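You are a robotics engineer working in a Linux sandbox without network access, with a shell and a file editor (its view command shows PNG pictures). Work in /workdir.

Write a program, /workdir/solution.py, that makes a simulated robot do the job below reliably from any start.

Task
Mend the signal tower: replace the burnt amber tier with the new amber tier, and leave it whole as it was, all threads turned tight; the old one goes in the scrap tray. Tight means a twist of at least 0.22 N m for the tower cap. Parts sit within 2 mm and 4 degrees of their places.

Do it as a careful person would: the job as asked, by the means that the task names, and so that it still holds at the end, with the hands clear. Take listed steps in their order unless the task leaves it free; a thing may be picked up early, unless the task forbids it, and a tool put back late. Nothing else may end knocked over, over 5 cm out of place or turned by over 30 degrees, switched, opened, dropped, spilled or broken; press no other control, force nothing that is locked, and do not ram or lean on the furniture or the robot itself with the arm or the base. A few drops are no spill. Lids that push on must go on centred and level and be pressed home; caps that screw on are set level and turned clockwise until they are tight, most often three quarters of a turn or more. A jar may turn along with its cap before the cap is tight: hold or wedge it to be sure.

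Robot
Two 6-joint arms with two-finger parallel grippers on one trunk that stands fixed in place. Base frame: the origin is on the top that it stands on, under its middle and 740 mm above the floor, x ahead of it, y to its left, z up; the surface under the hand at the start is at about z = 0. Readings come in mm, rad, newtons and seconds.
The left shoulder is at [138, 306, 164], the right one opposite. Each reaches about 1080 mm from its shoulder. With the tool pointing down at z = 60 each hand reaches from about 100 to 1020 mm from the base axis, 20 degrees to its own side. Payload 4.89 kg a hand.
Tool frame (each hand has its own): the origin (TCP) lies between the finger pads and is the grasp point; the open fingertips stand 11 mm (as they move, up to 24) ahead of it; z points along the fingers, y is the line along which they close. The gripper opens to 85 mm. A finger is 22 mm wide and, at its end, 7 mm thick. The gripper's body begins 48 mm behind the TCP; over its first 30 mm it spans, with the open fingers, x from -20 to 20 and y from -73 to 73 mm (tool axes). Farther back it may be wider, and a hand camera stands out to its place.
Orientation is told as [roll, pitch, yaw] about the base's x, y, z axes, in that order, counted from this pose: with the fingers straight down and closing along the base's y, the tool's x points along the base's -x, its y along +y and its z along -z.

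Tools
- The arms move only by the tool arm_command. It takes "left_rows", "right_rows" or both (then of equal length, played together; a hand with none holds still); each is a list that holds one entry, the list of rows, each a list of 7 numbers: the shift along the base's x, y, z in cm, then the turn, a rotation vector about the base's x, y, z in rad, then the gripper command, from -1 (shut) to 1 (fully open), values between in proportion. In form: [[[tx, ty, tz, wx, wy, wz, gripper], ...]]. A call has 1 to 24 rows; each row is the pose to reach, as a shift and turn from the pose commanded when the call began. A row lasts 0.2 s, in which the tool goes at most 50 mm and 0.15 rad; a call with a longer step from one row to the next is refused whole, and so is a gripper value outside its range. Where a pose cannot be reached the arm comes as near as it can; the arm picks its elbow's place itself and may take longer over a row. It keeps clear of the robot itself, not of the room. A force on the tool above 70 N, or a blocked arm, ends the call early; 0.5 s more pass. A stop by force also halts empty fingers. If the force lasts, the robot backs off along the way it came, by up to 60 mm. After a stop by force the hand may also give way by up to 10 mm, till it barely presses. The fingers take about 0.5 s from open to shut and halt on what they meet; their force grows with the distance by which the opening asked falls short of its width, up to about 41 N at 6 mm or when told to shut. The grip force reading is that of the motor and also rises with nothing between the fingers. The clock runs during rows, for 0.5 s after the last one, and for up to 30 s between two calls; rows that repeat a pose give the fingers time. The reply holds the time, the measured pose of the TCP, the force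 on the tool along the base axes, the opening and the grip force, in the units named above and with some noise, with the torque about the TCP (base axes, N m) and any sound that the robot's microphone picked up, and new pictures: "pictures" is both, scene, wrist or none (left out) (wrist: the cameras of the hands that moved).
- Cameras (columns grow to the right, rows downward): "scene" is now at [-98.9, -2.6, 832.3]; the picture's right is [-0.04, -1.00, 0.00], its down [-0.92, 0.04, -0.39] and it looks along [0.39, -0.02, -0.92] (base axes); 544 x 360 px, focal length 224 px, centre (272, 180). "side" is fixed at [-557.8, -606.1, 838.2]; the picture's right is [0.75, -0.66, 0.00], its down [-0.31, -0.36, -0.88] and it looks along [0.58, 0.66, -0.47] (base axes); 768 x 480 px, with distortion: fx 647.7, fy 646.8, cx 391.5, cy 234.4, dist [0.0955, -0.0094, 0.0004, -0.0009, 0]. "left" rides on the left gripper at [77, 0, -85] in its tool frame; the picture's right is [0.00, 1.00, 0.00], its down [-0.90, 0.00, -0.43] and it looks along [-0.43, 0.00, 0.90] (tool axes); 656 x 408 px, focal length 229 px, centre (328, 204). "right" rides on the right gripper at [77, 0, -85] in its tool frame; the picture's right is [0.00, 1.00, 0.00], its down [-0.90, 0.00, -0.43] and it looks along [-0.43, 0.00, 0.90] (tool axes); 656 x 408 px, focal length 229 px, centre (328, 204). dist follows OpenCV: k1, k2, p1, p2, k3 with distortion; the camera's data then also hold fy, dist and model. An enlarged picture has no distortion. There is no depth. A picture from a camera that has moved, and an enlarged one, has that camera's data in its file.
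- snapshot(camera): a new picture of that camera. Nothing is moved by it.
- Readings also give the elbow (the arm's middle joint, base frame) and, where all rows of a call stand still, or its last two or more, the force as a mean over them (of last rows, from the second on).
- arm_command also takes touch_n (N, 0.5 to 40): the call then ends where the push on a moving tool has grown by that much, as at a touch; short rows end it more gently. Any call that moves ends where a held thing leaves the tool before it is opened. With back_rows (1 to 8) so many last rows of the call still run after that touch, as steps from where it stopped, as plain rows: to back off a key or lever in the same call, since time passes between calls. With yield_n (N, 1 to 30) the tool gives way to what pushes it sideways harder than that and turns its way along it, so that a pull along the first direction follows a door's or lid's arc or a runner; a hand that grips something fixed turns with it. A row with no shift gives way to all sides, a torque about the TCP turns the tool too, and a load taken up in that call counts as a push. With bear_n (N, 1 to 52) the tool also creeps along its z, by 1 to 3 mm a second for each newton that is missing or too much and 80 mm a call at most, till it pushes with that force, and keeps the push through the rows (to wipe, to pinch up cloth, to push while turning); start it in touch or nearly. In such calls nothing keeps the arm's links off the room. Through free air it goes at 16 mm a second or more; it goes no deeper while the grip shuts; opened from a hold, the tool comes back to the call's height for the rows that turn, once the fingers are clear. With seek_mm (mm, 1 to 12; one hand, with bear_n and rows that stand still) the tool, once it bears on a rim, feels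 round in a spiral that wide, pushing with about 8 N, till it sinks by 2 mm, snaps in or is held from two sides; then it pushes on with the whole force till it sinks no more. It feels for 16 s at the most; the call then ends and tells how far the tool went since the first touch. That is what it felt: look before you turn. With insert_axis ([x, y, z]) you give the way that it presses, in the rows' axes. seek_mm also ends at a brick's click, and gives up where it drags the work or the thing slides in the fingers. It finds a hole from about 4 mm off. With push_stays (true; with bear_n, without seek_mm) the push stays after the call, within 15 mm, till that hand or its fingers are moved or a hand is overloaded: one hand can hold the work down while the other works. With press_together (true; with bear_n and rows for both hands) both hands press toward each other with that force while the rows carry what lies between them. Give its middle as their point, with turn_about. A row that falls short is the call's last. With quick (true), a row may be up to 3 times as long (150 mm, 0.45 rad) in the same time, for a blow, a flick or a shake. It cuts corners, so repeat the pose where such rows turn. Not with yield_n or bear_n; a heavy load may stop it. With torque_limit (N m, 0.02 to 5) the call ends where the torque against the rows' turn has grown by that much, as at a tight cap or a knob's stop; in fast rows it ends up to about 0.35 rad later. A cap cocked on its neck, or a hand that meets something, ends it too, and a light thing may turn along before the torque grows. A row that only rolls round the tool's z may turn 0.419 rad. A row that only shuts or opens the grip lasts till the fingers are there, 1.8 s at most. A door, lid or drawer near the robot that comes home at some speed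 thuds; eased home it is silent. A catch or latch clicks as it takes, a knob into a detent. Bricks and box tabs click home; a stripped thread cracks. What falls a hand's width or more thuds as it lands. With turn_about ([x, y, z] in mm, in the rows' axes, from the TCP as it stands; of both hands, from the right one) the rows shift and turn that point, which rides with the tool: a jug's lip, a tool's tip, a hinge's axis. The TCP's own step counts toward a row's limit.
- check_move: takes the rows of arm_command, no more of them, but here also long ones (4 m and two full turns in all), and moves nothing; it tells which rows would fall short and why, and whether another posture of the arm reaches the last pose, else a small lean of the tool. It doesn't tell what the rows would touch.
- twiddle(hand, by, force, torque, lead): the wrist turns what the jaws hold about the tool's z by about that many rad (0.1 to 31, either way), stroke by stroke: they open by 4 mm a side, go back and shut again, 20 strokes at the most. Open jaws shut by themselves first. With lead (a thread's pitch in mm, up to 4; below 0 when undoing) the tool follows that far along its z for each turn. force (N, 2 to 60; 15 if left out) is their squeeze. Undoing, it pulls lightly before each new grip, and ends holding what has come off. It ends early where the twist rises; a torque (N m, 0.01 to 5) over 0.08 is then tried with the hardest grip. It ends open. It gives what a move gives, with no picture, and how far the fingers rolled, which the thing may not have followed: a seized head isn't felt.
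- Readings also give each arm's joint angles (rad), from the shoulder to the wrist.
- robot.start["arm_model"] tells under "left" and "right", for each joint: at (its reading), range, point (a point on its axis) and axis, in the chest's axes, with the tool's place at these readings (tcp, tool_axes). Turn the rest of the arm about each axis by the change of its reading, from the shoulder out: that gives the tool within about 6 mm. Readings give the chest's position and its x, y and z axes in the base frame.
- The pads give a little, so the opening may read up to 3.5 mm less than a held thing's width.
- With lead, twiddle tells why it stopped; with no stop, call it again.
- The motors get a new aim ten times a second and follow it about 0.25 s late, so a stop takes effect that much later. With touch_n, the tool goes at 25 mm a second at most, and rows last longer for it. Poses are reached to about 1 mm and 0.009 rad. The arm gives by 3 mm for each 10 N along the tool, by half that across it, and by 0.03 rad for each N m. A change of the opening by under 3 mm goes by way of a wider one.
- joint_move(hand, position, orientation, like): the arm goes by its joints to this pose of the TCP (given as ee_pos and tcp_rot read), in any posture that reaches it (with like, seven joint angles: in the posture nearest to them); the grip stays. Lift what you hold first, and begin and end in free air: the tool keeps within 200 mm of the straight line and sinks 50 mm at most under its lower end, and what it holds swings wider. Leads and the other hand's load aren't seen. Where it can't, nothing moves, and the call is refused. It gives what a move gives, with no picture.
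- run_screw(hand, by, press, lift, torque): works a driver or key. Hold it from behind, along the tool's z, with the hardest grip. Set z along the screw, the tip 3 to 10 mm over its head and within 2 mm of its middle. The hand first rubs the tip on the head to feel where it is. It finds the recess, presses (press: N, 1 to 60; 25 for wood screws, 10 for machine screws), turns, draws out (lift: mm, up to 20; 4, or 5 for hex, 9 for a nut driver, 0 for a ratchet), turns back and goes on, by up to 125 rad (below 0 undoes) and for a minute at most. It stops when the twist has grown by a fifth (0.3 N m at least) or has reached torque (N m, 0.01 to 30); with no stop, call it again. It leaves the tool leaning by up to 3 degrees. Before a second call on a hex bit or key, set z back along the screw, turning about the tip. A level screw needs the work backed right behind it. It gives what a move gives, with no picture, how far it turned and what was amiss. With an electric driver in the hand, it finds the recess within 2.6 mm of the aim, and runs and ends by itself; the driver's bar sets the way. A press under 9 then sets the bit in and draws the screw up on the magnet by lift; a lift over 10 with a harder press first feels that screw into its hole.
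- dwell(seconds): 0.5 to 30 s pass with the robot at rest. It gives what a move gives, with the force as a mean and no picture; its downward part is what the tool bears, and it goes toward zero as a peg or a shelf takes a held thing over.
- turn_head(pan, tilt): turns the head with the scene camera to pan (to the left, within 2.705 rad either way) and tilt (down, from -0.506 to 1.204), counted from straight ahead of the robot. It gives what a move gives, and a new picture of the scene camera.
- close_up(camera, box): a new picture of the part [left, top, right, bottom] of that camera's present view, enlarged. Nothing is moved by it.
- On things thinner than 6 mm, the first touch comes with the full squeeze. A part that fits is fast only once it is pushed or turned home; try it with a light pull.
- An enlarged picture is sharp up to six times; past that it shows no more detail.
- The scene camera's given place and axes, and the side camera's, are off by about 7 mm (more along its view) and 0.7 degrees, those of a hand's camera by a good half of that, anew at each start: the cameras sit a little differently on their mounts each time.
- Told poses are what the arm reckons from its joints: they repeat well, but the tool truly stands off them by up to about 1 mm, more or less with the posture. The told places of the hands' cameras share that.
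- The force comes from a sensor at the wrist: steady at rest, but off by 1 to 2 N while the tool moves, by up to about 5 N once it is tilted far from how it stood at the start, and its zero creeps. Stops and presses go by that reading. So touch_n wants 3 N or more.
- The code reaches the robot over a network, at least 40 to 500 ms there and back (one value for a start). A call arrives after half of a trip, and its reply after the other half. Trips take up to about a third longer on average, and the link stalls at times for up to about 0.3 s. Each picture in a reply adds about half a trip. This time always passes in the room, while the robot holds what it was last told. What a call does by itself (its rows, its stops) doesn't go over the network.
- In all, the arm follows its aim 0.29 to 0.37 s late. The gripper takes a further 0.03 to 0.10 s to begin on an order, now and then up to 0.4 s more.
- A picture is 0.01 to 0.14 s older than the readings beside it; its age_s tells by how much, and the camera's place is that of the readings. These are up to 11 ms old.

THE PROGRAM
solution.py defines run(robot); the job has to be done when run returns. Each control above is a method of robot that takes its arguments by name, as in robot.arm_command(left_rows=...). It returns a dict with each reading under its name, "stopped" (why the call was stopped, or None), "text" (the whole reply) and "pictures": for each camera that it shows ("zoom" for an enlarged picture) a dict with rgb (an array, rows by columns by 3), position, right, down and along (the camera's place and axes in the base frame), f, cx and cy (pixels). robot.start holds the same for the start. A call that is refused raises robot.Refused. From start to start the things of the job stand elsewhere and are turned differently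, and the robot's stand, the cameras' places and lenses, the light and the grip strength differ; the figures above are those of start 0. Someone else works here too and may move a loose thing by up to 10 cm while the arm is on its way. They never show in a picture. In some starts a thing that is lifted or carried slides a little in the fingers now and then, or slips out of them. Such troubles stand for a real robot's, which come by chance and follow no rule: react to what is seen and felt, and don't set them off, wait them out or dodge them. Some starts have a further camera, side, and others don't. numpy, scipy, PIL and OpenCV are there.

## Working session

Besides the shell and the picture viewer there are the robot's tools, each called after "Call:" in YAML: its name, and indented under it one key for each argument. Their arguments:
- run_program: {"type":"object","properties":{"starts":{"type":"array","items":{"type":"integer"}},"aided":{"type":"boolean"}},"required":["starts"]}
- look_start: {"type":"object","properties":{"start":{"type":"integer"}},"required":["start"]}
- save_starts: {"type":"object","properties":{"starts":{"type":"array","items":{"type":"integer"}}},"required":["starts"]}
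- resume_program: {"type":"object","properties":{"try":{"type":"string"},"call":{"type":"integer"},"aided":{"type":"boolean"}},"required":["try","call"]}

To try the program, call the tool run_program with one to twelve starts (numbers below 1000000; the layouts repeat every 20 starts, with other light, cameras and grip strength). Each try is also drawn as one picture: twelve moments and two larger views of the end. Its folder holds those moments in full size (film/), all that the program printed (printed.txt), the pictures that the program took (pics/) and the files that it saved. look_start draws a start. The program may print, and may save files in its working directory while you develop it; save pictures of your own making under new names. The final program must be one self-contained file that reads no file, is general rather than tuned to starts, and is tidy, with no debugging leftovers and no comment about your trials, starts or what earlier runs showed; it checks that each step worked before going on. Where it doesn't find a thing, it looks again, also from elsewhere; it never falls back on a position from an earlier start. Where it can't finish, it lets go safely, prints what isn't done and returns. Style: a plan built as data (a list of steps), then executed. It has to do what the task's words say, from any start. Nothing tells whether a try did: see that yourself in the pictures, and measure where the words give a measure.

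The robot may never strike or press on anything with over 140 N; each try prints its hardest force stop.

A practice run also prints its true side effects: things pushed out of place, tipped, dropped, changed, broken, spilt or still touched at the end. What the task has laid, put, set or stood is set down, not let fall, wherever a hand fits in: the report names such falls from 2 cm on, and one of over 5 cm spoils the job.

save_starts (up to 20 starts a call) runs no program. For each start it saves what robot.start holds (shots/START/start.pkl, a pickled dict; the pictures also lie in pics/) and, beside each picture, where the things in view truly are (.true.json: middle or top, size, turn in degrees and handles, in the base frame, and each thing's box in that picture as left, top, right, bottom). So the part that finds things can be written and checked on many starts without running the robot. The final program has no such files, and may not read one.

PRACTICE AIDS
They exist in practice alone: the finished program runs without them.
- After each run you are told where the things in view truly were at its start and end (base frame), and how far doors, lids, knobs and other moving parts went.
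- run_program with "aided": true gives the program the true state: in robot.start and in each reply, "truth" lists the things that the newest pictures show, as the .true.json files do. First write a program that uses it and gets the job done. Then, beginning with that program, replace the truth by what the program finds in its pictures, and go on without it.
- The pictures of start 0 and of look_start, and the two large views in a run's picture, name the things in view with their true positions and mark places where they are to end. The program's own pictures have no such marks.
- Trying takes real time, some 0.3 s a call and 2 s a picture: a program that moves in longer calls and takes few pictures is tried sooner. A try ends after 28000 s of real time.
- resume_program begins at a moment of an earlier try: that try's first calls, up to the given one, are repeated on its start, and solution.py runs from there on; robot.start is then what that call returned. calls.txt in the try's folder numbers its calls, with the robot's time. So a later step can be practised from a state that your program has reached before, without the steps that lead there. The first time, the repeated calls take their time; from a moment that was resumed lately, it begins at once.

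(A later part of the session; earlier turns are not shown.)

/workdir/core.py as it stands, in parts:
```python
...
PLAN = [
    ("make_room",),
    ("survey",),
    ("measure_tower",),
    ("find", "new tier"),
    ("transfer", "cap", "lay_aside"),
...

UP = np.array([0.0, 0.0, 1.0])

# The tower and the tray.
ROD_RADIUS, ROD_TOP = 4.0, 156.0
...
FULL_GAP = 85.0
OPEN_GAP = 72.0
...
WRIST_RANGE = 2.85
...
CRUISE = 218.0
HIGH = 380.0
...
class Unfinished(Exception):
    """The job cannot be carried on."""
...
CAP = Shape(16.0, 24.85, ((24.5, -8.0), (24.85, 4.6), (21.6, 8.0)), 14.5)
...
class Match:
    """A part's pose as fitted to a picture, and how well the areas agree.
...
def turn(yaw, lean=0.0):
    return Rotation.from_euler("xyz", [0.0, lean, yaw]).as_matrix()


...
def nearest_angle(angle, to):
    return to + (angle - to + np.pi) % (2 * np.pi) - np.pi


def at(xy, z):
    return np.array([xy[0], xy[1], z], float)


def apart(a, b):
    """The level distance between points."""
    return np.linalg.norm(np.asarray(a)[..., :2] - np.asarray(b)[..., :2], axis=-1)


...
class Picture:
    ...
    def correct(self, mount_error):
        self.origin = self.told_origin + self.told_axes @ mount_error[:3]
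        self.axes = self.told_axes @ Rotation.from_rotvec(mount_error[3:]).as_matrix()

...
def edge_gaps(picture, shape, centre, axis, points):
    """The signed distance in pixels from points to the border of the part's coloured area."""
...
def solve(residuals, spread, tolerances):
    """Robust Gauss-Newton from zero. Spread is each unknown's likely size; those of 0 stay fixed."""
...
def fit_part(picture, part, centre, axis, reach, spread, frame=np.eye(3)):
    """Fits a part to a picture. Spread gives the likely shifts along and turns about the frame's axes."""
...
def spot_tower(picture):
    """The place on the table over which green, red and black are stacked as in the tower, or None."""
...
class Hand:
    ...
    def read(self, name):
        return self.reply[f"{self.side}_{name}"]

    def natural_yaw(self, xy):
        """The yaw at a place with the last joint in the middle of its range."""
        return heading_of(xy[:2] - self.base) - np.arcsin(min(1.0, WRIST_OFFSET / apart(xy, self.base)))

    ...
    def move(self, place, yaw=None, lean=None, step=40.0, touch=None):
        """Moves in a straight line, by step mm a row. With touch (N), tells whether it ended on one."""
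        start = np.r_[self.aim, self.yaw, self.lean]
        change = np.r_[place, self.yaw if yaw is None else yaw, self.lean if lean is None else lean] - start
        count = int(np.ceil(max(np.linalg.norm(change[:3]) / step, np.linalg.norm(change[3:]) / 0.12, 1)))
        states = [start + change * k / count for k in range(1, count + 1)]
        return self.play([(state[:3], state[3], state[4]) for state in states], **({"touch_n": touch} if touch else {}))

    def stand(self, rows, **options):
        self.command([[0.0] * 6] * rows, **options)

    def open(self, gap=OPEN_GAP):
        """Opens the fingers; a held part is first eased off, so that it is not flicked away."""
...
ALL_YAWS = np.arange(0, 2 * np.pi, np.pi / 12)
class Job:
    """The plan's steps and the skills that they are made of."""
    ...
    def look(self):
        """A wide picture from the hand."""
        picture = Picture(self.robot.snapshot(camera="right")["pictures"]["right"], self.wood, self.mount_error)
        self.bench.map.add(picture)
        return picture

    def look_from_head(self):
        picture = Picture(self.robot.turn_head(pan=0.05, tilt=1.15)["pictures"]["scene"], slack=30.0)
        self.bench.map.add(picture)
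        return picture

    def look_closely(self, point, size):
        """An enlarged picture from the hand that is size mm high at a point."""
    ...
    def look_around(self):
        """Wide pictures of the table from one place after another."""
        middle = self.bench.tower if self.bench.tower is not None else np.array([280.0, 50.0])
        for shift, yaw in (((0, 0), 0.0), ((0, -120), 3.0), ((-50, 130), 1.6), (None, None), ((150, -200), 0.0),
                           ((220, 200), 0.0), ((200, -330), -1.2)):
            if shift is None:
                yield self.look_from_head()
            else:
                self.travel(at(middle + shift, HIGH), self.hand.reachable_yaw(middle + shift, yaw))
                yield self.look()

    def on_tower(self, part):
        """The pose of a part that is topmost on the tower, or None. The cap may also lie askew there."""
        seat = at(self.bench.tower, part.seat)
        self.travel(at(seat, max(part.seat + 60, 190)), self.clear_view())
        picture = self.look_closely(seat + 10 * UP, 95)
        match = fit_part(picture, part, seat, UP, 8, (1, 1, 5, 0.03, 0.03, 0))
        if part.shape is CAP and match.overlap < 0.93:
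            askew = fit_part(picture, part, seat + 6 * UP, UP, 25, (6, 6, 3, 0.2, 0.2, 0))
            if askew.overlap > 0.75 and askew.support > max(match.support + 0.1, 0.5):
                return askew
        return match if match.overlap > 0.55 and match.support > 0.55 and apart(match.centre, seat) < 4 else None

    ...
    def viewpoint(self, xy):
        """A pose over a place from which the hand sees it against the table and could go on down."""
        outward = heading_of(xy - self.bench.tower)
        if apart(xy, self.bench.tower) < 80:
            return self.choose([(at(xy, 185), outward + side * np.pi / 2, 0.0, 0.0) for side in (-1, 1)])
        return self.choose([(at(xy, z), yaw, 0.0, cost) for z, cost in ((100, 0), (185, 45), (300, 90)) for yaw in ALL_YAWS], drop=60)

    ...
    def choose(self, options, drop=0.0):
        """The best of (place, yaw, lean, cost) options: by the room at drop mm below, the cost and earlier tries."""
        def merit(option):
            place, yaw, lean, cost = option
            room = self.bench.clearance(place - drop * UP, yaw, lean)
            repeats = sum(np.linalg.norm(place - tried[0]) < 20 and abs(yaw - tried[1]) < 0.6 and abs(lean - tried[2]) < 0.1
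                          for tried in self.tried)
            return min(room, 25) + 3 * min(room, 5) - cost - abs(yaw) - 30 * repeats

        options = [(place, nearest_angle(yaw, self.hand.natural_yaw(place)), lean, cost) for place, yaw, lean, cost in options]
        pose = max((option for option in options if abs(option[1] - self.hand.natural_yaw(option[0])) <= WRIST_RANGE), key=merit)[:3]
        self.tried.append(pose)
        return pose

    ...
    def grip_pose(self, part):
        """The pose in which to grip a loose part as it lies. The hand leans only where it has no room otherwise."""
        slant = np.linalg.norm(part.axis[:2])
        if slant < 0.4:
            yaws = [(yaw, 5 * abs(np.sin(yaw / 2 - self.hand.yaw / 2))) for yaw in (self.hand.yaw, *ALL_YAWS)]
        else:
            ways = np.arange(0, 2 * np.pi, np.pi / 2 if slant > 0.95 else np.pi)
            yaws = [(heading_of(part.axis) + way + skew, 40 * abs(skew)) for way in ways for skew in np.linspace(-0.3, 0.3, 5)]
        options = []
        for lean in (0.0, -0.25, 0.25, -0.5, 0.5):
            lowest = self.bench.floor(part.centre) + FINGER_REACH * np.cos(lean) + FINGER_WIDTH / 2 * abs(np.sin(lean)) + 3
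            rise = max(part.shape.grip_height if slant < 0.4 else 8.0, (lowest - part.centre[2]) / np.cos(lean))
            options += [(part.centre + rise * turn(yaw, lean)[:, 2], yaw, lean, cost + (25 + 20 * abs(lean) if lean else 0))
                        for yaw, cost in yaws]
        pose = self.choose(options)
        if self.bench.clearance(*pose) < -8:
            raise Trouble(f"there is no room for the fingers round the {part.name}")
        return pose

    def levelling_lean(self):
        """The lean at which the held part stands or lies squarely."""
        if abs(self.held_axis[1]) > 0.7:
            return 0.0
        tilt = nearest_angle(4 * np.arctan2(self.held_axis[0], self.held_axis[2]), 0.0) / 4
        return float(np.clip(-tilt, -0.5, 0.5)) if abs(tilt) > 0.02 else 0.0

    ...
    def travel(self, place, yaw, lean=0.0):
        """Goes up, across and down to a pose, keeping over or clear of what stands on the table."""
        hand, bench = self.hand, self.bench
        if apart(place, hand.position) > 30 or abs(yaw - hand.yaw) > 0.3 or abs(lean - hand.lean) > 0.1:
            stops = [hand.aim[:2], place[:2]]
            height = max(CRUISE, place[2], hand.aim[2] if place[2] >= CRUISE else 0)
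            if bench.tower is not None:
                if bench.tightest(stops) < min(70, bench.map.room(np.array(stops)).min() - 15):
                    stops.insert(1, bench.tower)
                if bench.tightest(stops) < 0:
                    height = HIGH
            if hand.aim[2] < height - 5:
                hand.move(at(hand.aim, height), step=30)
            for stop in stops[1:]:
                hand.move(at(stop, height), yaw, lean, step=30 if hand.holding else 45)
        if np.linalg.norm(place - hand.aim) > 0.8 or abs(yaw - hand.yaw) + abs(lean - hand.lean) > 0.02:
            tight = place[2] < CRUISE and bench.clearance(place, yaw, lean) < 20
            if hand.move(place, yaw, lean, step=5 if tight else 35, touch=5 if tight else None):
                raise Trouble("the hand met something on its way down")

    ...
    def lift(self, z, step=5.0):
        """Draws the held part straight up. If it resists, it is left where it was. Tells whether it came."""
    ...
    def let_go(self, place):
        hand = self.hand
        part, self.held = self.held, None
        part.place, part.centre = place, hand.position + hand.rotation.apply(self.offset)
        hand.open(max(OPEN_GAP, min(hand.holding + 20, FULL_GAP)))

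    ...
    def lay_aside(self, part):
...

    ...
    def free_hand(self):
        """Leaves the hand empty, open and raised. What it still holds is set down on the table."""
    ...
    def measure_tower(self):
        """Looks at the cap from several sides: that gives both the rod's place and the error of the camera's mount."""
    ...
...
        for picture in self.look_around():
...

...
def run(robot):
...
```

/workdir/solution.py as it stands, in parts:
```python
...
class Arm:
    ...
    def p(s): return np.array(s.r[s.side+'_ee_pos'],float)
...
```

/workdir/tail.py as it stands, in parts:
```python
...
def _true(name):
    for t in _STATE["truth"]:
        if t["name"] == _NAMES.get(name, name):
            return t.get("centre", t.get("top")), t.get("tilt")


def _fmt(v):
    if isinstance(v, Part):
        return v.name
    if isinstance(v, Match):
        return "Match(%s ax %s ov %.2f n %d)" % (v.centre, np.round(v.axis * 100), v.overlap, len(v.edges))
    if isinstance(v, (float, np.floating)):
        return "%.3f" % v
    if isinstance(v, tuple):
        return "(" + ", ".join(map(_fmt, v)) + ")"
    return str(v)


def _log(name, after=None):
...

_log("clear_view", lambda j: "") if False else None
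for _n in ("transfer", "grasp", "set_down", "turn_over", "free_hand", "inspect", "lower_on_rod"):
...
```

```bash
        self.set_down(spot, hand.reachable_yaw(spot, heading + (hand.yaw - heading_of(axis) if axis[2] > -0.7 else 0)), lean)

    def turning_yaw(self, part):
        return heading_of(part.axis) if abs(part.axis[2]) < 0.7 else self.bench.leaning_spot()[1]

    def can_turn_over(self, part):
        """Whether a fallen part lies squarely, and with about as much room to lean the hand as there is anywhere."""
        square = part.place == "table" and not 0.01 < abs(part.axis[2]) < 0.99
        return square and self.bench.leaning_cost(part.centre[:2], self.turning_yaw(part)) < self.bench.leaning_spot()[2] + 150

    def turn_over(self, part):
        """Turns a fallen part a quarter turn toward upright."""
        hand, xy, shape = self.hand, part.centre[:2], part.shape
        yaw = hand.reachable_yaw(xy, self.turning_yaw(part))
        before = resting_height(shape, part.axis)
        after = shape.height / 2 + shape.radius - before
        rise = max(2.0, 24.5 - before)
        ahead = max(25.5 - after, 0.6 * rise)
        hand.open(80.0)
        self.grasp(part, (at(xy, before + rise) + ahead * turn(yaw)[:, 0], yaw, LEANS[0]), 2 * shape.radius)
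        hand.move(hand.aim + 30 * UP, yaw, LEANS[0], step=15)
        hand.move(self.resting_place(xy, yaw, LEANS[1]) + 30 * UP, yaw, LEANS[1])
        self.set_down(xy, yaw, LEANS[1])
        hand.move(at(xy, 100), yaw, 0.0)

    # ---- delivering parts

    def put(self, xy, yaws):
        """Sets the held part down squarely, with the hand at the roomiest of these yaws."""
        lean = self.levelling_lean()
        _, yaw, _ = self.choose([(self.resting_place(xy, yaw, lean), yaw, lean, 0.0) for yaw in yaws])
        self.set_down(xy, yaw, lean)

    def lay_aside(self, part):
        self.put(self.bench.free_spot([place for place, _, _ in self.tried]), ALL_YAWS)

    def scrap(self, part):
        bench = self.bench
        for _ in range(3):
            last = bench.tray.centre
            yaw = self.hand.reachable_yaw(last, nearest_angle(2 * bench.tray.heading + np.pi, 0.0) / 2)
            self.travel(at(last, CRUISE) + 35 * turn(yaw)[:, 0], yaw)
            bench.tray = spot_tray(self.look()) or bench.tray
            if apart(bench.tray.centre, last) < 15:
                break
        self.put(bench.tray.centre, [yaw, yaw + np.pi])
        if not self.lies_in_tray(part):
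            raise Trouble(f"the {part.name} is not in the tray")

    def lies_in_tray(self, part):
        bench = self.bench
        for shift, z in ((0, 250), (40, HIGH)):
            self.travel(at(bench.tray.centre + shift, z), self.hand.reachable_yaw(bench.tray.centre, 0.0))
            picture = self.look()
            tray = spot_tray(picture)
            if tray is not None:
                bench.tray = tray
                seen = picture.ground(np.argwhere(picture.masks[part.colour])[:, ::-1], TRAY_RIM)
                return (tray.distance(seen[:, :2]) < 0).sum() > 600 * picture.scale(at(tray.centre, TRAY_RIM)) ** 2
        return False

    def align_over_rod(self, part):
        """Brings the held part upright just over the rod's tip. Returns the hand's lean."""
        above = at(self.bench.tower, ROD_TOP + 12 + part.shape.height / 2)
        yaw = self.clear_view()
        self.travel(above + turn(yaw) @ ([45, 0, 0] - self.offset), yaw)
        self.measure_hold(part)
        lean = self.levelling_lean()
        if abs(lean) > 0.2 or abs(self.offset[0]) > 9 or abs(self.offset[2] + part.shape.grip_height) > 12:
            raise Trouble(f"the {part.name} has shifted too far in the fingers")
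        self.hand.move(above - turn(0.0, lean) @ self.offset, 0.0, lean, step=15)
        return lean

    def lower_on_rod(self, part, depth, lean):
        """Feeds the held part onto the rod until its middle is at a height, or it is as low as the hand may go."""
        hand = self.hand
        shift = -turn(0.0, lean) @ self.offset
        line = self.bench.tower + shift[:2]
        entered = ROD_TOP + part.shape.height / 2 + shift[2] - 8
        home = max(depth + shift[2], ROD_TOP - PALM + 3)
        for _ in range(3):
            for z, step in ((entered, 1.0), (home + 10, 5.0), (max(home - 9, ROD_TOP - PALM + 1), 1.0)):
                due = z < hand.position[2] - 1 and (step == 1.0 or z < entered)
                if due and hand.move(at(line, z), 0.0, lean, step=step, touch=4 if step == 1.0 else 6):
                    break
            if hand.position[2] < home + 2.5:
                return
            before = hand.position
            hand.seek()
            if hand.position[2] > before[2] - 2:
                break
            line = hand.position[:2]
        if hand.position[2] > (entered - 5 if part.shape is TIER else home + 2.5):
            raise Trouble(f"the {part.name} does not go onto the rod")

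    def stack(self, tier):
        self.lower_on_rod(tier, tier.seat, self.align_over_rod(tier))
        self.let_go("lost")
        self.hand.move(at(self.hand.aim, 190), step=25)
        if not self.is_seated(tier):
            raise Trouble(f"the {tier.name} is not seated")
        tier.place = "tower"

    def screw_on(self, cap):
        hand = self.hand
        lean = self.align_over_rod(cap)
        self.lower_on_rod(cap, cap.seat + THREAD_LENGTH, lean)
        # The thread is started about the cap's own axis, before the grip is changed.
        centre = hand.aim + turn(0.0, lean) @ self.offset
        yaws = np.linspace(0, -1.6, 17)[1:]
        hand.play([(centre + 0.5 * yaw * UP - turn(yaw, lean) @ self.offset, yaw, lean) for yaw in yaws], torque_limit=0.3)
        self.let_go("lost")
        hand.move(at(self.bench.tower, cap.seat + THREAD_LENGTH + CAP.grip_height), lean=0.0, step=5)
        if "torque asked" not in hand.twiddle(31.0, torque=TWIST):
            raise Trouble("the cap does not tighten")
        twist = self.prove_twist(cap)
        hand.move(at(hand.aim, 200), step=15)
        if twist < TWIST - 0.05 or not self.is_seated(cap):
            raise Trouble("the cap is not tight and level")
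        cap.place = "tower"
        print(f"The cap bears a twist of {twist:.2f} N m.")

    def prove_twist(self, cap):
        """Turns the cap on in small steps until the wrist, at rest, feels the twist asked for. Returns the last twist."""
        hand = self.hand
        place = at(self.bench.tower, cap.seat + CAP.grip_height)
        hand.move(place, 1.0, 0.0)
        hand.close_on(2 * CAP.radius)
        twist = 0.0
        for yaw in np.arange(0.98, 0.4, -0.02):
            hand.play([(place, yaw, 0.0)])
            twist = hand.read("torque")[2]
            if twist >= TWIST:
                break
        hand.open()
        return twist

    def free_hand(self):
        """Leaves the hand empty, open and raised. What it still holds is set down on the table."""
        hand, tower = self.hand, self.bench.tower
        for attempt in range(4):
            try:
                if self.held is not None and not hand.holding:
                    self.let_go("lost")
                if self.held is None:
                    hand.open(max(hand.gap, OPEN_GAP))
                if tower is not None and (attempt or hand.aim[2] > CRUISE) and apart(hand.aim, self.left.base) < 250:
                    hand.move(at(0.7 * hand.aim[:2] + 0.3 * tower, hand.aim[2] + 10), step=5, touch=8)
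                hand.move(at(hand.aim, max(hand.aim[2], CRUISE)), step=15)
                if self.held is None:
                    return
                self.lay_aside(self.held)
            except Trouble as trouble:
                print(f"Trouble while freeing the hand: {trouble}.")

    # ---- steps of the plan

    def make_room(self):
        """Swings the left arm up and away, so that its shoulder neither hides nor blocks anything."""
        left = self.left
        bearing, reach, yaw = heading_of(left.aim[:2] - left.base), apart(left.aim, left.base), left.yaw
        left.move(at(left.aim, 450))
        poses = []
        for share in np.linspace(0, 1, 47)[1:]:
            swing = share * (1.9 - bearing)
            xy = left.base + (reach + share * (480 - reach)) * turn(bearing + swing)[:2, 0]
            poses.append((at(xy, 450), yaw + swing, 0.0))
        left.play(poses)

    def survey(self):
        """Finds the tower and the tray, and maps the bare table."""
        bench = self.bench
        bench.map.add(self.first)
        pictures = [self.look_from_head(), self.first]
        bench.tower = spot_tower(pictures[0])
        for picture in self.look_around():
            if self.wood is None:
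                self.wood = picture.wood
            if bench.tower is None:
                bench.tower = spot_tower(picture)
            pictures.insert(0, picture)
            bench.tray = next(filter(None, map(spot_tray, pictures)), None)
            if bench.tower is not None and bench.tray is not None:
                bench.map.mark((bench.tray.distance(bench.map.cells) < 25) | (apart(bench.map.cells, bench.tower) < 70))
                return
        raise Unfinished(f"the {'tower' if bench.tower is None else 'scrap tray'} was not found")

    def measure_tower(self):
        """Looks at the cap from several sides: that gives both the rod's place and the error of the camera's mount."""
        bench = self.bench
        cap = bench.parts["cap"]
        for _ in range(3):
            natural = self.hand.natural_yaw(bench.tower)
            self.travel(at(bench.tower, 300), 0.0)
            views = []
            for z, yaw, size, reach in ((300, 0.0, 160, 40), *[(205, natural + swing, 100, 14) for swing in (-2, 0, 2)]):
                if views:
                    self.hand.move(at(bench.tower, z), yaw, 0.0)
                guess = at(bench.tower, cap.seat)
                picture = self.look_closely(guess, size)
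                match = fit_part(picture, cap, guess, UP, reach, (4, 4, 4, 0, 0, 0))
                if match.support > 0.5:
                    bench.tower = bench.tower if views else match.centre[:2]
                    views.append((picture, match.edges))

            def gaps(x):
                for picture, _ in views:
                    picture.correct(x[:6])
                return np.concatenate([edge_gaps(picture, CAP, at(bench.tower + x[6:], cap.seat), UP, edges)
                                       for picture, edges in views])

            if len(views) >= 3:
                x = solve(gaps, (3, 3, 3, 0.006, 0.006, 0.006, 6, 6), (100, 50, 20, 8, 4, 2, 2, 2))
                if np.median(np.abs(gaps(x))) < 1.2:
                    self.mount_error, bench.tower = x[:6], bench.tower + x[6:]
                    cap.centre = at(bench.tower, cap.seat)
                    return
        raise Unfinished("the tower could not be measured")

    def find(self, name):
        """Makes sure that a loose part is there before the tower is opened."""
        part = self.bench.parts[name]
        for picture in self.look_around():
            for xy in self.bench.candidates(picture, part):
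                return self.bench.note(part, at(xy, part.shape.height / 2))
        raise Unfinished(f"the {name} was not found")

    def transfer(self, name, delivery):
        """Takes a part and delivers it; after trouble, finds it anew and tries again."""
        part = self.bench.subject = self.bench.parts[name]
        for _ in range(ATTEMPTS):
            try:
                self.take(part)
                return getattr(self, delivery)(part)
            except Trouble as trouble:
                print(f"Trouble with the {name}: {trouble}.")
                self.free_hand()
        if delivery != "scrap" or not self.lies_in_tray(part):
            raise Unfinished(f"the {name} could not be dealt with")

    def inspect(self):
        """Checks that the old tier is still in the tray, and takes the hand away."""
        if not self.lies_in_tray(self.bench.parts["burnt tier"]):
            self.transfer("burnt tier", "scrap")
        self.hand.move(at(self.hand.aim, HIGH))


def run(robot):
    job = Job(robot)
    for index, (step, *arguments) in enumerate(PLAN):
        try:
            getattr(job, step)(*arguments)
        except (Trouble, Unfinished, robot.Refused) as reason:
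            print(f"Stopped: {reason}.")
            print("Not done: " + "; ".join(" ".join(entry) for entry in PLAN[index:]) + ".")
            job.free_hand()
            return
    print("The tower is mended and the burnt tier is in the scrap tray.")
E
cat head.py body.py > core.py && python3 -c "import core" && python3 -m pyflakes core.py; wc -l core.py
```

```text
1284 core.py
python3.13: No module named pyflakes
```

```bash
cd /workdir && rm head.py body.py && cat > ed.py <<'E'
class Ed:
    def __init__(s,f): s.f=f; s.s=open(f).read()
    def rep(s,a,b,n=1):
        assert s.s.count(a)==n,(a,s.s.count(a))
        s.s=s.s.replace(a,b)
    def cut(s,a,b,new):
        i=s.s.index(a);j=s.s.index(b,i)
        s.s=s.s[:i]+new+s.s[j:]
    def save(s): open(s.f,'w').write(s.s)
E
python3 - <<'E'
from ed import Ed
e=Ed('core.py')
e.rep("hand.open(max(OPEN_GAP, min(hand.holding + 20, FULL_GAP)))","hand.open()")
e.rep("((100, 0), (185, 45), (300, 90))","((100, 0), (185, 45), (HIGH, 150))")
e.rep('''            yaws = [(yaw, 5 * abs(np.sin(yaw / 2 - self.hand.yaw / 2))) for yaw in (self.hand.yaw, *ALL_YAWS)]
''','''            yaws = [(yaw, 5 * (abs(yaw - self.hand.yaw) > 0.3) + 60 * abs(turn(yaw)[:, 1] @ part.axis))
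                    for yaw in (self.hand.yaw, *ALL_YAWS)]
''')
e.rep("not 0.01 < abs(part.axis[2]) < 0.99","not 0.15 < abs(part.axis[2]) < 0.99")
e.rep('''            for stop in stops[1:]:
                hand.move(at(stop, height), yaw, lean, step=30 if hand.holding else 45)
''','''            if abs(hand.lean) > 0.3:
                hand.move(hand.aim, lean=0.0)
            for stop in stops[1:]:
                hand.move(at(stop, height), yaw, 0.0, step=30 if hand.holding else 45)
            if lean:
                hand.move(hand.aim, yaw, lean)
''')
e.cut('''        for attempt in range(4):
            try:
                if self.held is not None and not hand.holding:''','''            except Trouble as trouble:
                print(f"Trouble while''','''        for _ in range(4):
            try:
                if self.held is not None and not hand.holding:
                    self.let_go("lost")
                if tower is not None and hand.aim[2] > 150 and apart(hand.aim, self.left.base) < 200:
                    hand.move(at(0.7 * hand.aim[:2] + 0.3 * tower, hand.aim[2]), step=5, touch=8)
                height = max(hand.aim[2], CRUISE)
                if self.held is None:
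                    hand.open(max(hand.gap, OPEN_GAP))
                    hand.move(at(hand.aim, height), step=15)
                    return
                if self.lift(height):
                    self.lay_aside(self.held)
''')
e.rep('''        middle = self.bench.tower if self.bench.tower is not None else np.array([280.0, 50.0])
''','''        middle = AHEAD if self.bench.tower is None else self.bench.tower
''')
e.rep('''                yield self.look_from_head()
            else:
''','''                yield self.look_from_head()
            elif apart(middle + shift, self.left.base) > 210:
''')
e.rep('''UP = np.array([0.0, 0.0, 1.0])
''','''UP = np.array([0.0, 0.0, 1.0])
AHEAD = np.array([300.0, 0.0])
''')
e.cut('''    def measure_tower(self):''','''    def find(self, name):''','''    def measure_tower(self):
        """Fixes the rod's place; if the cap is not where it seemed to be, looks for the tower from elsewhere."""
        if self.calibrate():
            return
        for picture in self.look_around():
            place = spot_tower(picture)
            if place is not None:
                self.bench.tower = place
                if self.calibrate():
                    return
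        raise Unfinished("the tower could not be measured")

''')
e.rep('''    def on_tower(self, part):
''','''    def calibrate(self):
        """Looks at the cap from several sides: that gives both the rod's place and the error of the camera's mount."""
        bench, cap = self.bench, self.bench.parts["cap"]

        def view(size, reach):
            picture = self.look_closely(at(bench.tower, cap.seat), size)
            return picture, fit_part(picture, cap, at(bench.tower, cap.seat), UP, reach, (4, 4, 4, 0, 0, 0))

        def gaps(x):
            for picture, _ in views:
                picture.correct(x[:6])
            return np.concatenate([edge_gaps(picture, CAP, at(bench.tower + x[6:], cap.seat), UP, match.edges)
                                   for picture, match in views])

        self.travel(at(bench.tower, 300), 0.0)
        views = [view(160, 40)]
        if views[0][1].support < 0.5:
            return False
        bench.tower = views[0][1].centre[:2]
        for swing in (-2, 0, 2):
            self.hand.move(at(bench.tower, 205), self.hand.natural_yaw(bench.tower) + swing, 0.0)
            views.append(view(100, 14))
        views = [(picture, match) for picture, match in views if match.support > 0.5]
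        x = solve(gaps, (3, 3, 3, 0.006, 0.006, 0.006, 6, 6), (100, 50, 20, 8, 4, 2, 2, 2))
        if len(views) < 3 or np.median(np.abs(gaps(x))) > 1.2:
            return False
        self.mount_error, bench.tower = x[:6], bench.tower + x[6:]
        cap.centre = at(bench.tower, cap.seat)
        return True

    def on_tower(self, part):
''')
e.save()
e=Ed('tail.py')
e.cut('_log("clear_view"','def run(robot):','''for _n in ("transfer", "grasp", "set_down", "turn_over", "fetch", "free_hand", "inspect", "lower_on_rod"):
    _log(_n)
_log("survey", lambda j: (j.bench.tower, j.bench.tray, _true("cap"), j.wood))
_log("find", lambda j, n: (j.bench.parts[n].centre, _true(n)))
_log("calibrate", lambda j: (j.bench.tower, j.mount_error * [1, 1, 1, 1000, 1000, 1000], _true("cap")))
_log("sight", lambda j, p, xy: (p.centre, np.round(p.axis * 100), "z %.0f yaw %.2f" % (j.hand.aim[2], j.hand.yaw), _true(p.name)))
_log("on_tower", lambda j, p: _true(p.name))
_log("measure_hold", lambda j, p: ("off", j.offset, "lean %.2f" % j.levelling_lean(), "at", j.hand.position + j.hand.rotation.apply(j.offset), _true(p.name)))
_log("prove_twist", lambda j, p: "")
_log("lies_in_tray", lambda j, p: (j.bench.tray, _true(p.name)))


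''')
e.rep('''"Match(%s ax %s ov %.2f n %d)" % (v.centre, np.round(v.axis * 100), v.overlap, len(v.edges))''','''"Match(%s ax %s ov %.2f sup %.2f)" % (v.centre, np.round(v.axis * 100), v.overlap, v.support)''')
e.save()
E
cat core.py tail.py > solution.py && python3 -c "import solution" && awk 'length>130' core.py
```

```text
        return self.choose([(at(xy, z), yaw, 0.0, cost) for z, cost in ((100, 0), (185, 45), (HIGH, 150)) for yaw in ALL_YAWS], drop=60)
        pose = max((option for option in options if abs(option[1] - self.hand.natural_yaw(option[0])) <= WRIST_RANGE), key=merit)[:3]
```

Call:
run_program:
  starts: [9,4]
  aided: true

```text
start 9: the program ran to its end; ended at 487 s after 137 calls; force stops 0; side effects: none; picture: runs/014_start9/film.png
truly, at the start (base frame, mm): green tier middle [275.0, 100.0, 55.0], turned -90.0 degrees; new amber tier middle [401.0, 186.0, 21.0], turned -132.0 degrees; red tier middle [275.0, 100.0, 127.0], turned -90.0 degrees; tower cap middle [275.0, 100.0, 156.0], turned -90.0 degrees; burnt amber tier middle [275.0, 100.0, 91.0], turned -90.0 degrees; scrap tray top [280.0, -150.0, 4.0], turned -90.0 degrees; leaflet middle [608.0, 293.0, 133.0], turned -86.0 degrees; parts bin middle [600.0, 690.0, 63.0], turned -92.0 degrees
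truly, at the end (base frame, mm): green tier middle [275.0, 100.0, 55.0], turned -90.0 degrees; new amber tier middle [275.0, 100.0, 91.0], turned -132.0 degrees; red tier middle [275.0, 100.0, 127.0], turned -90.0 degrees; tower cap middle [275.0, 100.0, 156.0], turned 61.0 degrees; burnt amber tier middle [281.0, -149.0, 25.0], turned -90.0 degrees; scrap tray top [280.0, -150.0, 4.0], turned -90.0 degrees; scrap tray middle [280.0, -150.0, 18.0], turned -90.0 degrees
76.0], 0))
  [116 t356] lower_on_rod cap 159.000 0.000
      #117 arm_command [275.7 100.3 174.5] F [-0.2, -0.5, 1.0] gap 49.8 stopped in row 19 (right hand): the force on the tool changed by as much as was asked; the commanded pose now lies on the row's line, as far along as the tool got
      #122 twiddle [274.7  99.6 172.6] F [-0.2, 0.5, 0.0] gap 73.3 fingers rolled: 15.882 | strokes: 6
      #123 twiddle [275.2  99.9 172.4] F [-0.5, 0.2, 0.0] gap 73.3 fingers rolled: 1.449 | strokes: 3 | stopped: the twist at the wrist rose to the torque asked for
  [128 t471] prove_twist cap -> 0.770 
  [133 t479] on_tower cap -> Match([275.2 100.6 155.7] ax [ -0.   0. 100.] ov 0.97 sup 0.89) ([275.0, 100.0, 156.0], 0)
The cap bears a twist of 0.77 N m.
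[133 t479] inspect 
  [136 t484] lies_in_tray burnt tier -> True (Tray(centre=array([ 280.2, -149.5]), heading=np.float64(1.5695750011189862)), ([281.0, -149.0, 25.0], 0))
The tower is mended and the burnt tier is in the scrap tray.
end 137 487.2

start 4: the program ran to its end; ended at 495 s after 146 calls; force stops 0; side effects: none; picture: runs/014_start4/film.png
truly, at the start (base frame, mm): green tier middle [225.0, 100.0, 55.0], turned -90.0 degrees; new amber tier middle [8.0, 255.0, 21.0], turned 149.0 degrees; red tier middle [225.0, 100.0, 127.0], turned -90.0 degrees; tower cap middle [225.0, 100.0, 156.0], turned -90.0 degrees; burnt amber tier middle [225.0, 100.0, 91.0], turned -90.0 degrees; scrap tray top [230.0, -150.0, 4.0], turned -90.0 degrees; leaflet middle [537.0, 288.0, 133.0], turned -91.0 degrees; parts bin middle [550.0, 690.0, 63.0], turned -92.0 degrees
truly, at the end (base frame, mm): green tier middle [225.0, 101.0, 55.0], turned -90.0 degrees; new amber tier middle [225.0, 101.0, 91.0], turned 134.0 degrees; red tier middle [225.0, 100.0, 127.0], turned -90.0 degrees; tower cap middle [225.0, 100.0, 156.0], turned 62.0 degrees; burnt amber tier middle [230.0, -149.0, 25.0], turned -90.0 degrees; scrap tray top [230.0, -150.0, 4.0], turned -90.0 degrees; scrap tray middle [230.0, -150.0, 18.0], turned -90.0 degrees
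76.0], 0))
  [124 t364] lower_on_rod cap 159.000 0.000
      #125 arm_command [225.2  99.6 174.4] F [0.4, -0.2, 0.4] gap 49.7 stopped in row 19 (right hand): the force on the tool changed by as much as was asked; the commanded pose now lies on the row's line, as far along as the tool got
      #130 twiddle [224.6  99.6 172.7] F [0.7, 0.0, -0.6] gap 73.2 fingers rolled: 15.708 | strokes: 6
      #131 twiddle [224.4  99.6 173.6] F [-0.2, 0.0, -0.4] gap 73.2 fingers rolled: 1.763 | strokes: 3 | stopped: the twist at the wrist rose to the torque asked for
  [137 t480] prove_twist cap -> 0.600 
  [142 t488] on_tower cap -> Match([225.   99.9 155.8] ax [ -0.   0. 100.] ov 0.97 sup 0.89) ([225.0, 100.0, 156.0], 0)
The cap bears a twist of 0.60 N m.
[142 t488] inspect 
  [145 t492] lies_in_tray burnt tier -> True (Tray(centre=array([ 228.5, -150.2]), heading=np.float64(1.5686306441964442)), ([230.0, -149.0, 25.0], 0))
The tower is mended and the burnt tier is in the scrap tray.
end 146 494.6
```

```bash
cd /workdir && python3 - <<'E'
from ed import Ed
e=Ed('core.py')
e.rep("np.arange(0.98, 0.4, -0.02)","np.arange(0.992, 0.6, -0.008)")
e.rep('''        return self.choose([(at(xy, z), yaw, 0.0, cost) for z, cost in ((100, 0), (185, 45), (HIGH, 150)) for yaw in ALL_YAWS], drop=60)
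''','''        levels = ((100, 0), (185, 45), (HIGH, 150))
        return self.choose([(at(xy, z), yaw, 0.0, cost) for z, cost in levels for yaw in ALL_YAWS], drop=60)
''')
e.rep('''        options = [(place, nearest_angle(yaw, self.hand.natural_yaw(place)), lean, cost) for place, yaw, lean, cost in options]
        pose = max((option for option in options if abs(option[1] - self.hand.natural_yaw(option[0])) <= WRIST_RANGE), key=merit)[:3]
''','''        natural = self.hand.natural_yaw(options[0][0])
        options = [(place, nearest_angle(yaw, natural), lean, cost) for place, yaw, lean, cost in options]
        pose = max((option for option in options if abs(option[1] - natural) <= WRIST_RANGE), key=merit)[:3]
''')
e.save()
E
cat > scen.py <<'E'


# ======================= practice-only drop drills =======================
def _drop(self, part):
    rng = _D["rng"]
    r = rng.uniform(*_D["radius"][part.name])
    a = rng.uniform(0, 2 * np.pi)
    xy = self.bench.tower + r * np.array([np.cos(a), np.sin(a)])
    lean = rng.uniform(*_D["lean"][part.name]) * rng.choice([-1, 1])
    z = rng.uniform(*_D["z"][part.name])
    yaw = rng.uniform(-1.5, 1.5)
    self.travel(at(xy, max(z, 205)), yaw, float(np.clip(lean, -0.6, 0.9)))
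    self.hand.move(at(xy, z))
    self.hand.gap, self.hand.holding = 70.0, 0.0
    self.hand.stand(4)
    self.let_go("lost")
    self.free_hand()
    self.robot.dwell(seconds=1)
    self.look()
    t = _true(part.name)
    print("=== DROPPED", part.name, "r %.0f z %.0f lean %.2f ->" % (r, z, lean), t, "radial", t and round(float(apart(t[0], self.bench.tower))))


Job.drop = _drop
_D = {"radius": {"cap": (0, 45), "red tier": (10, 80), "burnt tier": (10, 80), "new tier": (10, 80)},
      "lean": {"cap": (0, 0.1), "red tier": (0.2, 0.8), "burnt tier": (0.2, 0.8), "new tier": (0.2, 0.8)},
      "z": {"cap": (185, 215), "red tier": (205, 220), "burnt tier": (205, 220), "new tier": (205, 220)}}
_run3 = run


def run(robot):
    _D["rng"] = np.random.default_rng(int(abs(robot.start["pictures"]["scene"]["position"][0]) * 10) + SEED)
    _run3(robot)
E
cat > d1.py <<'E'
SEED = 1
PLAN[4:] = [("transfer", "cap", "drop")] * 7 + [("transfer", "cap", "screw_on")]
E
cat core.py tail.py scen.py d1.py > solution.py && python3 -c "import solution"
```

```text
(no output)
```

Call:
run_program:
  starts: [0,3,14,16]
  aided: true

```text
start 0: the program ran to its end; ended at 623 s after 250 calls; force stops 0; side effects: none; picture: runs/015_start0/film.png
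truly, at the start (base frame, mm): green tier middle [275.0, 150.0, 55.0], turned -90.0 degrees; new amber tier middle [205.0, 266.0, 21.0], turned -96.0 degrees; red tier middle [275.0, 150.0, 127.0], turned -90.0 degrees; tower cap middle [275.0, 150.0, 156.0], turned -90.0 degrees; burnt amber tier middle [275.0, 150.0, 91.0], turned -90.0 degrees; scrap tray top [280.0, -100.0, 4.0], turned -90.0 degrees; parts bin middle [600.0, 740.0, 63.0], turned -92.0 degrees; leaflet middle [451.0, 282.0, 133.0], turned -98.0 degrees; scrap tray middle [280.0, -100.0, 18.0], turned -90.0 degrees
truly, at the end (base frame, mm): green tier middle [275.0, 150.0, 55.0], turned -90.0 degrees; new amber tier middle [205.0, 266.0, 21.0], turned -96.0 degrees; red tier middle [276.0, 150.0, 127.0], turned -90.0 degrees; tower cap middle [-3.0, 73.0, 8.0], turned 16.0 degrees; burnt amber tier middle [275.0, 150.0, 91.0], turned -90.0 degrees; scrap tray top [280.0, -100.0, 4.0], turned -90.0 degrees; leaflet middle [451.0, 282.0, 133.0], turned -98.0 degrees
0.,   -0., -100.]), 'z 100 yaw 3.14', ([-3.0, 73.0, 8.0], 180))
  [230 t576] sight cap [ 227.9 -162.3] -> False (array([-3.1, 74.3, 12.9]), array([  -0.,   -0., -100.]), 'z 100 yaw 2.36', ([-3.0, 73.0, 8.0], 180))
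  [238 t594] sight cap [202.5 301. ] -> False (array([-3.1, 74.3, 12.9]), array([  -0.,   -0., -100.]), 'z 100 yaw -1.57', ([-3.0, 73.0, 8.0], 180))
  [245 t610] sight cap [ 331.4 -140.5] -> False (array([-3.1, 74.3, 12.9]), array([  -0.,   -0., -100.]), 'z 100 yaw -1.83', ([-3.0, 73.0, 8.0], 180))
      #248 arm_command [421.4 281.8 379.7] F [-0.5, -0.4, -0.1] gap 72.5 right hand out of reach, approached as far as the arm can: row 5 (row 5: joint 3 at its end (1 is at the shoulder); short by 15.0 mm and 0.0 rad)
Trouble with the cap: the arm could not reach its aim.
  [248 t620] free_hand 
Stopped: the cap could not be dealt with.
Not done: transfer cap drop; transfer cap drop; transfer cap drop; transfer cap drop; transfer cap screw_on.
[249 t621] free_hand 
end 250 623.0

start 3: the program ran to its end; ended at 649 s after 265 calls; force stops 0; side effects: st cap on the floor; picture: runs/015_start3/film.png
truly, at the start (base frame, mm): green tier middle [225.0, 50.0, 55.0], turned -90.0 degrees; new amber tier middle [299.0, 138.0, 21.0], turned -170.0 degrees; red tier middle [225.0, 50.0, 127.0], turned -90.0 degrees; tower cap middle [225.0, 50.0, 156.0], turned -90.0 degrees; burnt amber tier middle [225.0, 50.0, 91.0], turned -90.0 degrees; scrap tray top [230.0, -200.0, 4.0], turned -90.0 degrees; leaflet middle [504.0, 231.0, 133.0], turned -109.0 degrees
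truly, at the end (base frame, mm): green tier middle [225.0, 50.0, 55.0], turned -90.0 degrees; new amber tier middle [299.0, 138.0, 21.0], turned -170.0 degrees; red tier middle [225.0, 50.0, 127.0], turned -90.0 degrees; tower cap middle [-3652.0, -497.0, -715.0], turned -162.0 degrees; burnt amber tier middle [225.0, 50.0, 91.0], turned -90.0 degrees; scrap tray top [230.0, -200.0, 4.0], turned -90.0 degrees; scrap tray middle [230.0, -200.0, 18.0], turned -90.0 degrees
free_hand 
  [223 t564] sight cap [334.5 138.8] -> False (array([ 197. , -137.2,   28.8]), array([ 2., 79., 61.]), 'z 100 yaw 0.00', ([-3652.0, -497.0, -715.0], 90))
  [230 t576] sight cap [ 280.1 -252.4] -> False (array([ 197. , -137.2,   28.8]), array([ 2., 79., 61.]), 'z 185 yaw -0.00', ([-3652.0, -497.0, -715.0], 90))
Trouble with the cap: the cap is nowhere to be seen.
  [237 t591] free_hand 
  [244 t605] sight cap [ 198.2 -260.2] -> False (array([ 197. , -137.2,   28.8]), array([ 2., 79., 61.]), 'z 100 yaw 2.88', ([-3652.0, -497.0, -715.0], 90))
  [251 t620] sight cap [ 268.9 -148.2] -> False (array([ 197. , -137.2,   28.8]), array([ 2., 79., 61.]), 'z 185 yaw -0.00', ([-3652.0, -497.0, -715.0], 90))
Trouble with the cap: the cap is nowhere to be seen.
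  [263 t646] free_hand 
Stopped: the cap could not be dealt with.
Not done: transfer cap drop; transfer cap drop; transfer cap drop; transfer cap drop; transfer cap drop; transfer cap screw_on.
[264 t648] free_hand 
end 265 649.0

start 14: the program ran to its end; ended at 383 s after 137 calls; force stops 0; side effects: none; picture: runs/015_start14/film.png
truly, at the start (base frame, mm): green tier middle [325.0, -50.0, 55.0], turned -90.0 degrees; new amber tier middle [209.0, -6.0, 21.0], turned 15.0 degrees; red tier middle [325.0, -50.0, 127.0], turned -90.0 degrees; tower cap middle [325.0, -50.0, 156.0], turned -90.0 degrees; burnt amber tier middle [325.0, -50.0, 91.0], turned -90.0 degrees; scrap tray top [330.0, -300.0, 4.0], turned -90.0 degrees; leaflet middle [571.0, 139.0, 133.0], turned -97.0 degrees; scrap tray middle [330.0, -300.0, 18.0], turned -90.0 degrees
truly, at the end (base frame, mm): green tier middle [325.0, -50.0, 55.0], turned -90.0 degrees; new amber tier middle [209.0, -6.0, 21.0], turned 15.0 degrees; red tier middle [325.0, -50.0, 127.0], turned -90.0 degrees; tower cap middle [280.0, 201.0, 8.0], turned 126.0 degrees; burnt amber tier middle [325.0, -50.0, 91.0], turned -90.0 degrees; scrap tray top [330.0, -300.0, 4.0], turned -90.0 degrees; leaflet middle [571.0, 139.0, 133.0], turned -97.0 degrees
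.4 right hand out of reach, approached as far as the arm can: row 9 (row 9: joint 3 at its end (1 is at the shoulder); short by 3.0 mm and 0.122 rad)
Trouble with the cap: the arm could not reach its aim.
  [125 t358] free_hand 
  [131 t368] sight cap [278.6 200.9] -> True (array([279.3, 200.6,   9.5]), array([  -0.,   -0., -100.]), 'z 100 yaw 0.00', ([280.0, 201.0, 8.0], 180))
  [131 t368] turn_over cap
    [132 t373] grasp cap ([284.3 209.2  24.5], 1.047, 0.960) 49.700
      #135 arm_command [283.8 208.1 217.3] F [-0.9, -0.7, -0.4] gap 80.4 right hand out of reach, approached as far as the arm can: row 9 (row 9: joint 3 at its end (1 is at the shoulder); short by 2.0 mm and 0.14 rad)
Trouble with the cap: the arm could not reach its aim.
  [135 t380] free_hand 
Stopped: the cap could not be dealt with.
Not done: transfer cap drop; transfer cap drop; transfer cap drop; transfer cap drop; transfer cap drop; transfer cap drop; transfer cap screw_on.
[136 t382] free_hand 
end 137 382.7

start 16: the program ran to its end; ended at 1061 s after 458 calls; force stops 0; side effects: none; picture: runs/015_start16/film.png
truly, at the start (base frame, mm): green tier middle [325.0, 50.0, 55.0], turned -90.0 degrees; new amber tier middle [261.0, 139.0, 21.0], turned -138.0 degrees; red tier middle [325.0, 50.0, 127.0], turned -90.0 degrees; tower cap middle [325.0, 50.0, 156.0], turned -90.0 degrees; burnt amber tier middle [325.0, 50.0, 91.0], turned -90.0 degrees; scrap tray top [330.0, -200.0, 4.0], turned -90.0 degrees; leaflet middle [545.0, 253.0, 133.0], turned -84.0 degrees; scrap tray middle [330.0, -200.0, 18.0], turned -90.0 degrees
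truly, at the end (base frame, mm): green tier middle [325.0, 49.0, 55.0], turned -90.0 degrees; new amber tier middle [261.0, 139.0, 21.0], turned -138.0 degrees; red tier middle [325.0, 49.0, 127.0], turned -90.0 degrees; tower cap middle [325.0, 50.0, 156.0], turned -86.0 degrees; burnt amber tier middle [325.0, 49.0, 91.0], turned -90.0 degrees; scrap tray top [330.0, -200.0, 4.0], turned -90.0 degrees; leaflet middle [545.0, 253.0, 133.0], turned -84.0 degrees; scrap tray middle [330.0, -200.0, 18.0], turned -90.0 degrees
  23. ], 0.000, 0.000) 49.700
  [440 t940] measure_hold cap -> None ('off', array([ -0.2,  -0.3, -15.2]), 'lean 0.00', 'at', array([366.5,  32.3, 175.4]), ([367.0, 33.0, 176.0], 1))
  [441 t942] lower_on_rod cap 159.000 0.000
      #442 arm_command [324.9  50.1 174.4] F [0.7, -0.1, 0.7] gap 49.9 stopped in row 21 (right hand): the force on the tool changed by as much as was asked; the commanded pose now lies on the row's line, as far along as the tool got
      #447 twiddle [324.5  50.1 171.7] F [0.4, -0.6, 0.1] gap 73.6 fingers rolled: 15.882 | strokes: 6
      #448 twiddle [324.7  49.9 172.3] F [0.1, -0.7, 0.0] gap 73.9 fingers rolled: 1.414 | strokes: 3 | stopped: the twist at the wrist rose to the torque asked for
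  [453 t1054] prove_twist cap -> 0.570 
  [458 t1061] on_tower cap -> Match([324.2  49.7 155.9] ax [ -0.   0. 100.] ov 0.97 sup 0.86) ([325.0, 50.0, 156.0], 0)
The cap bears a twist of 0.57 N m.
The tower is mended and the burnt tier is in the scrap tray.
end 458 1061.2
```

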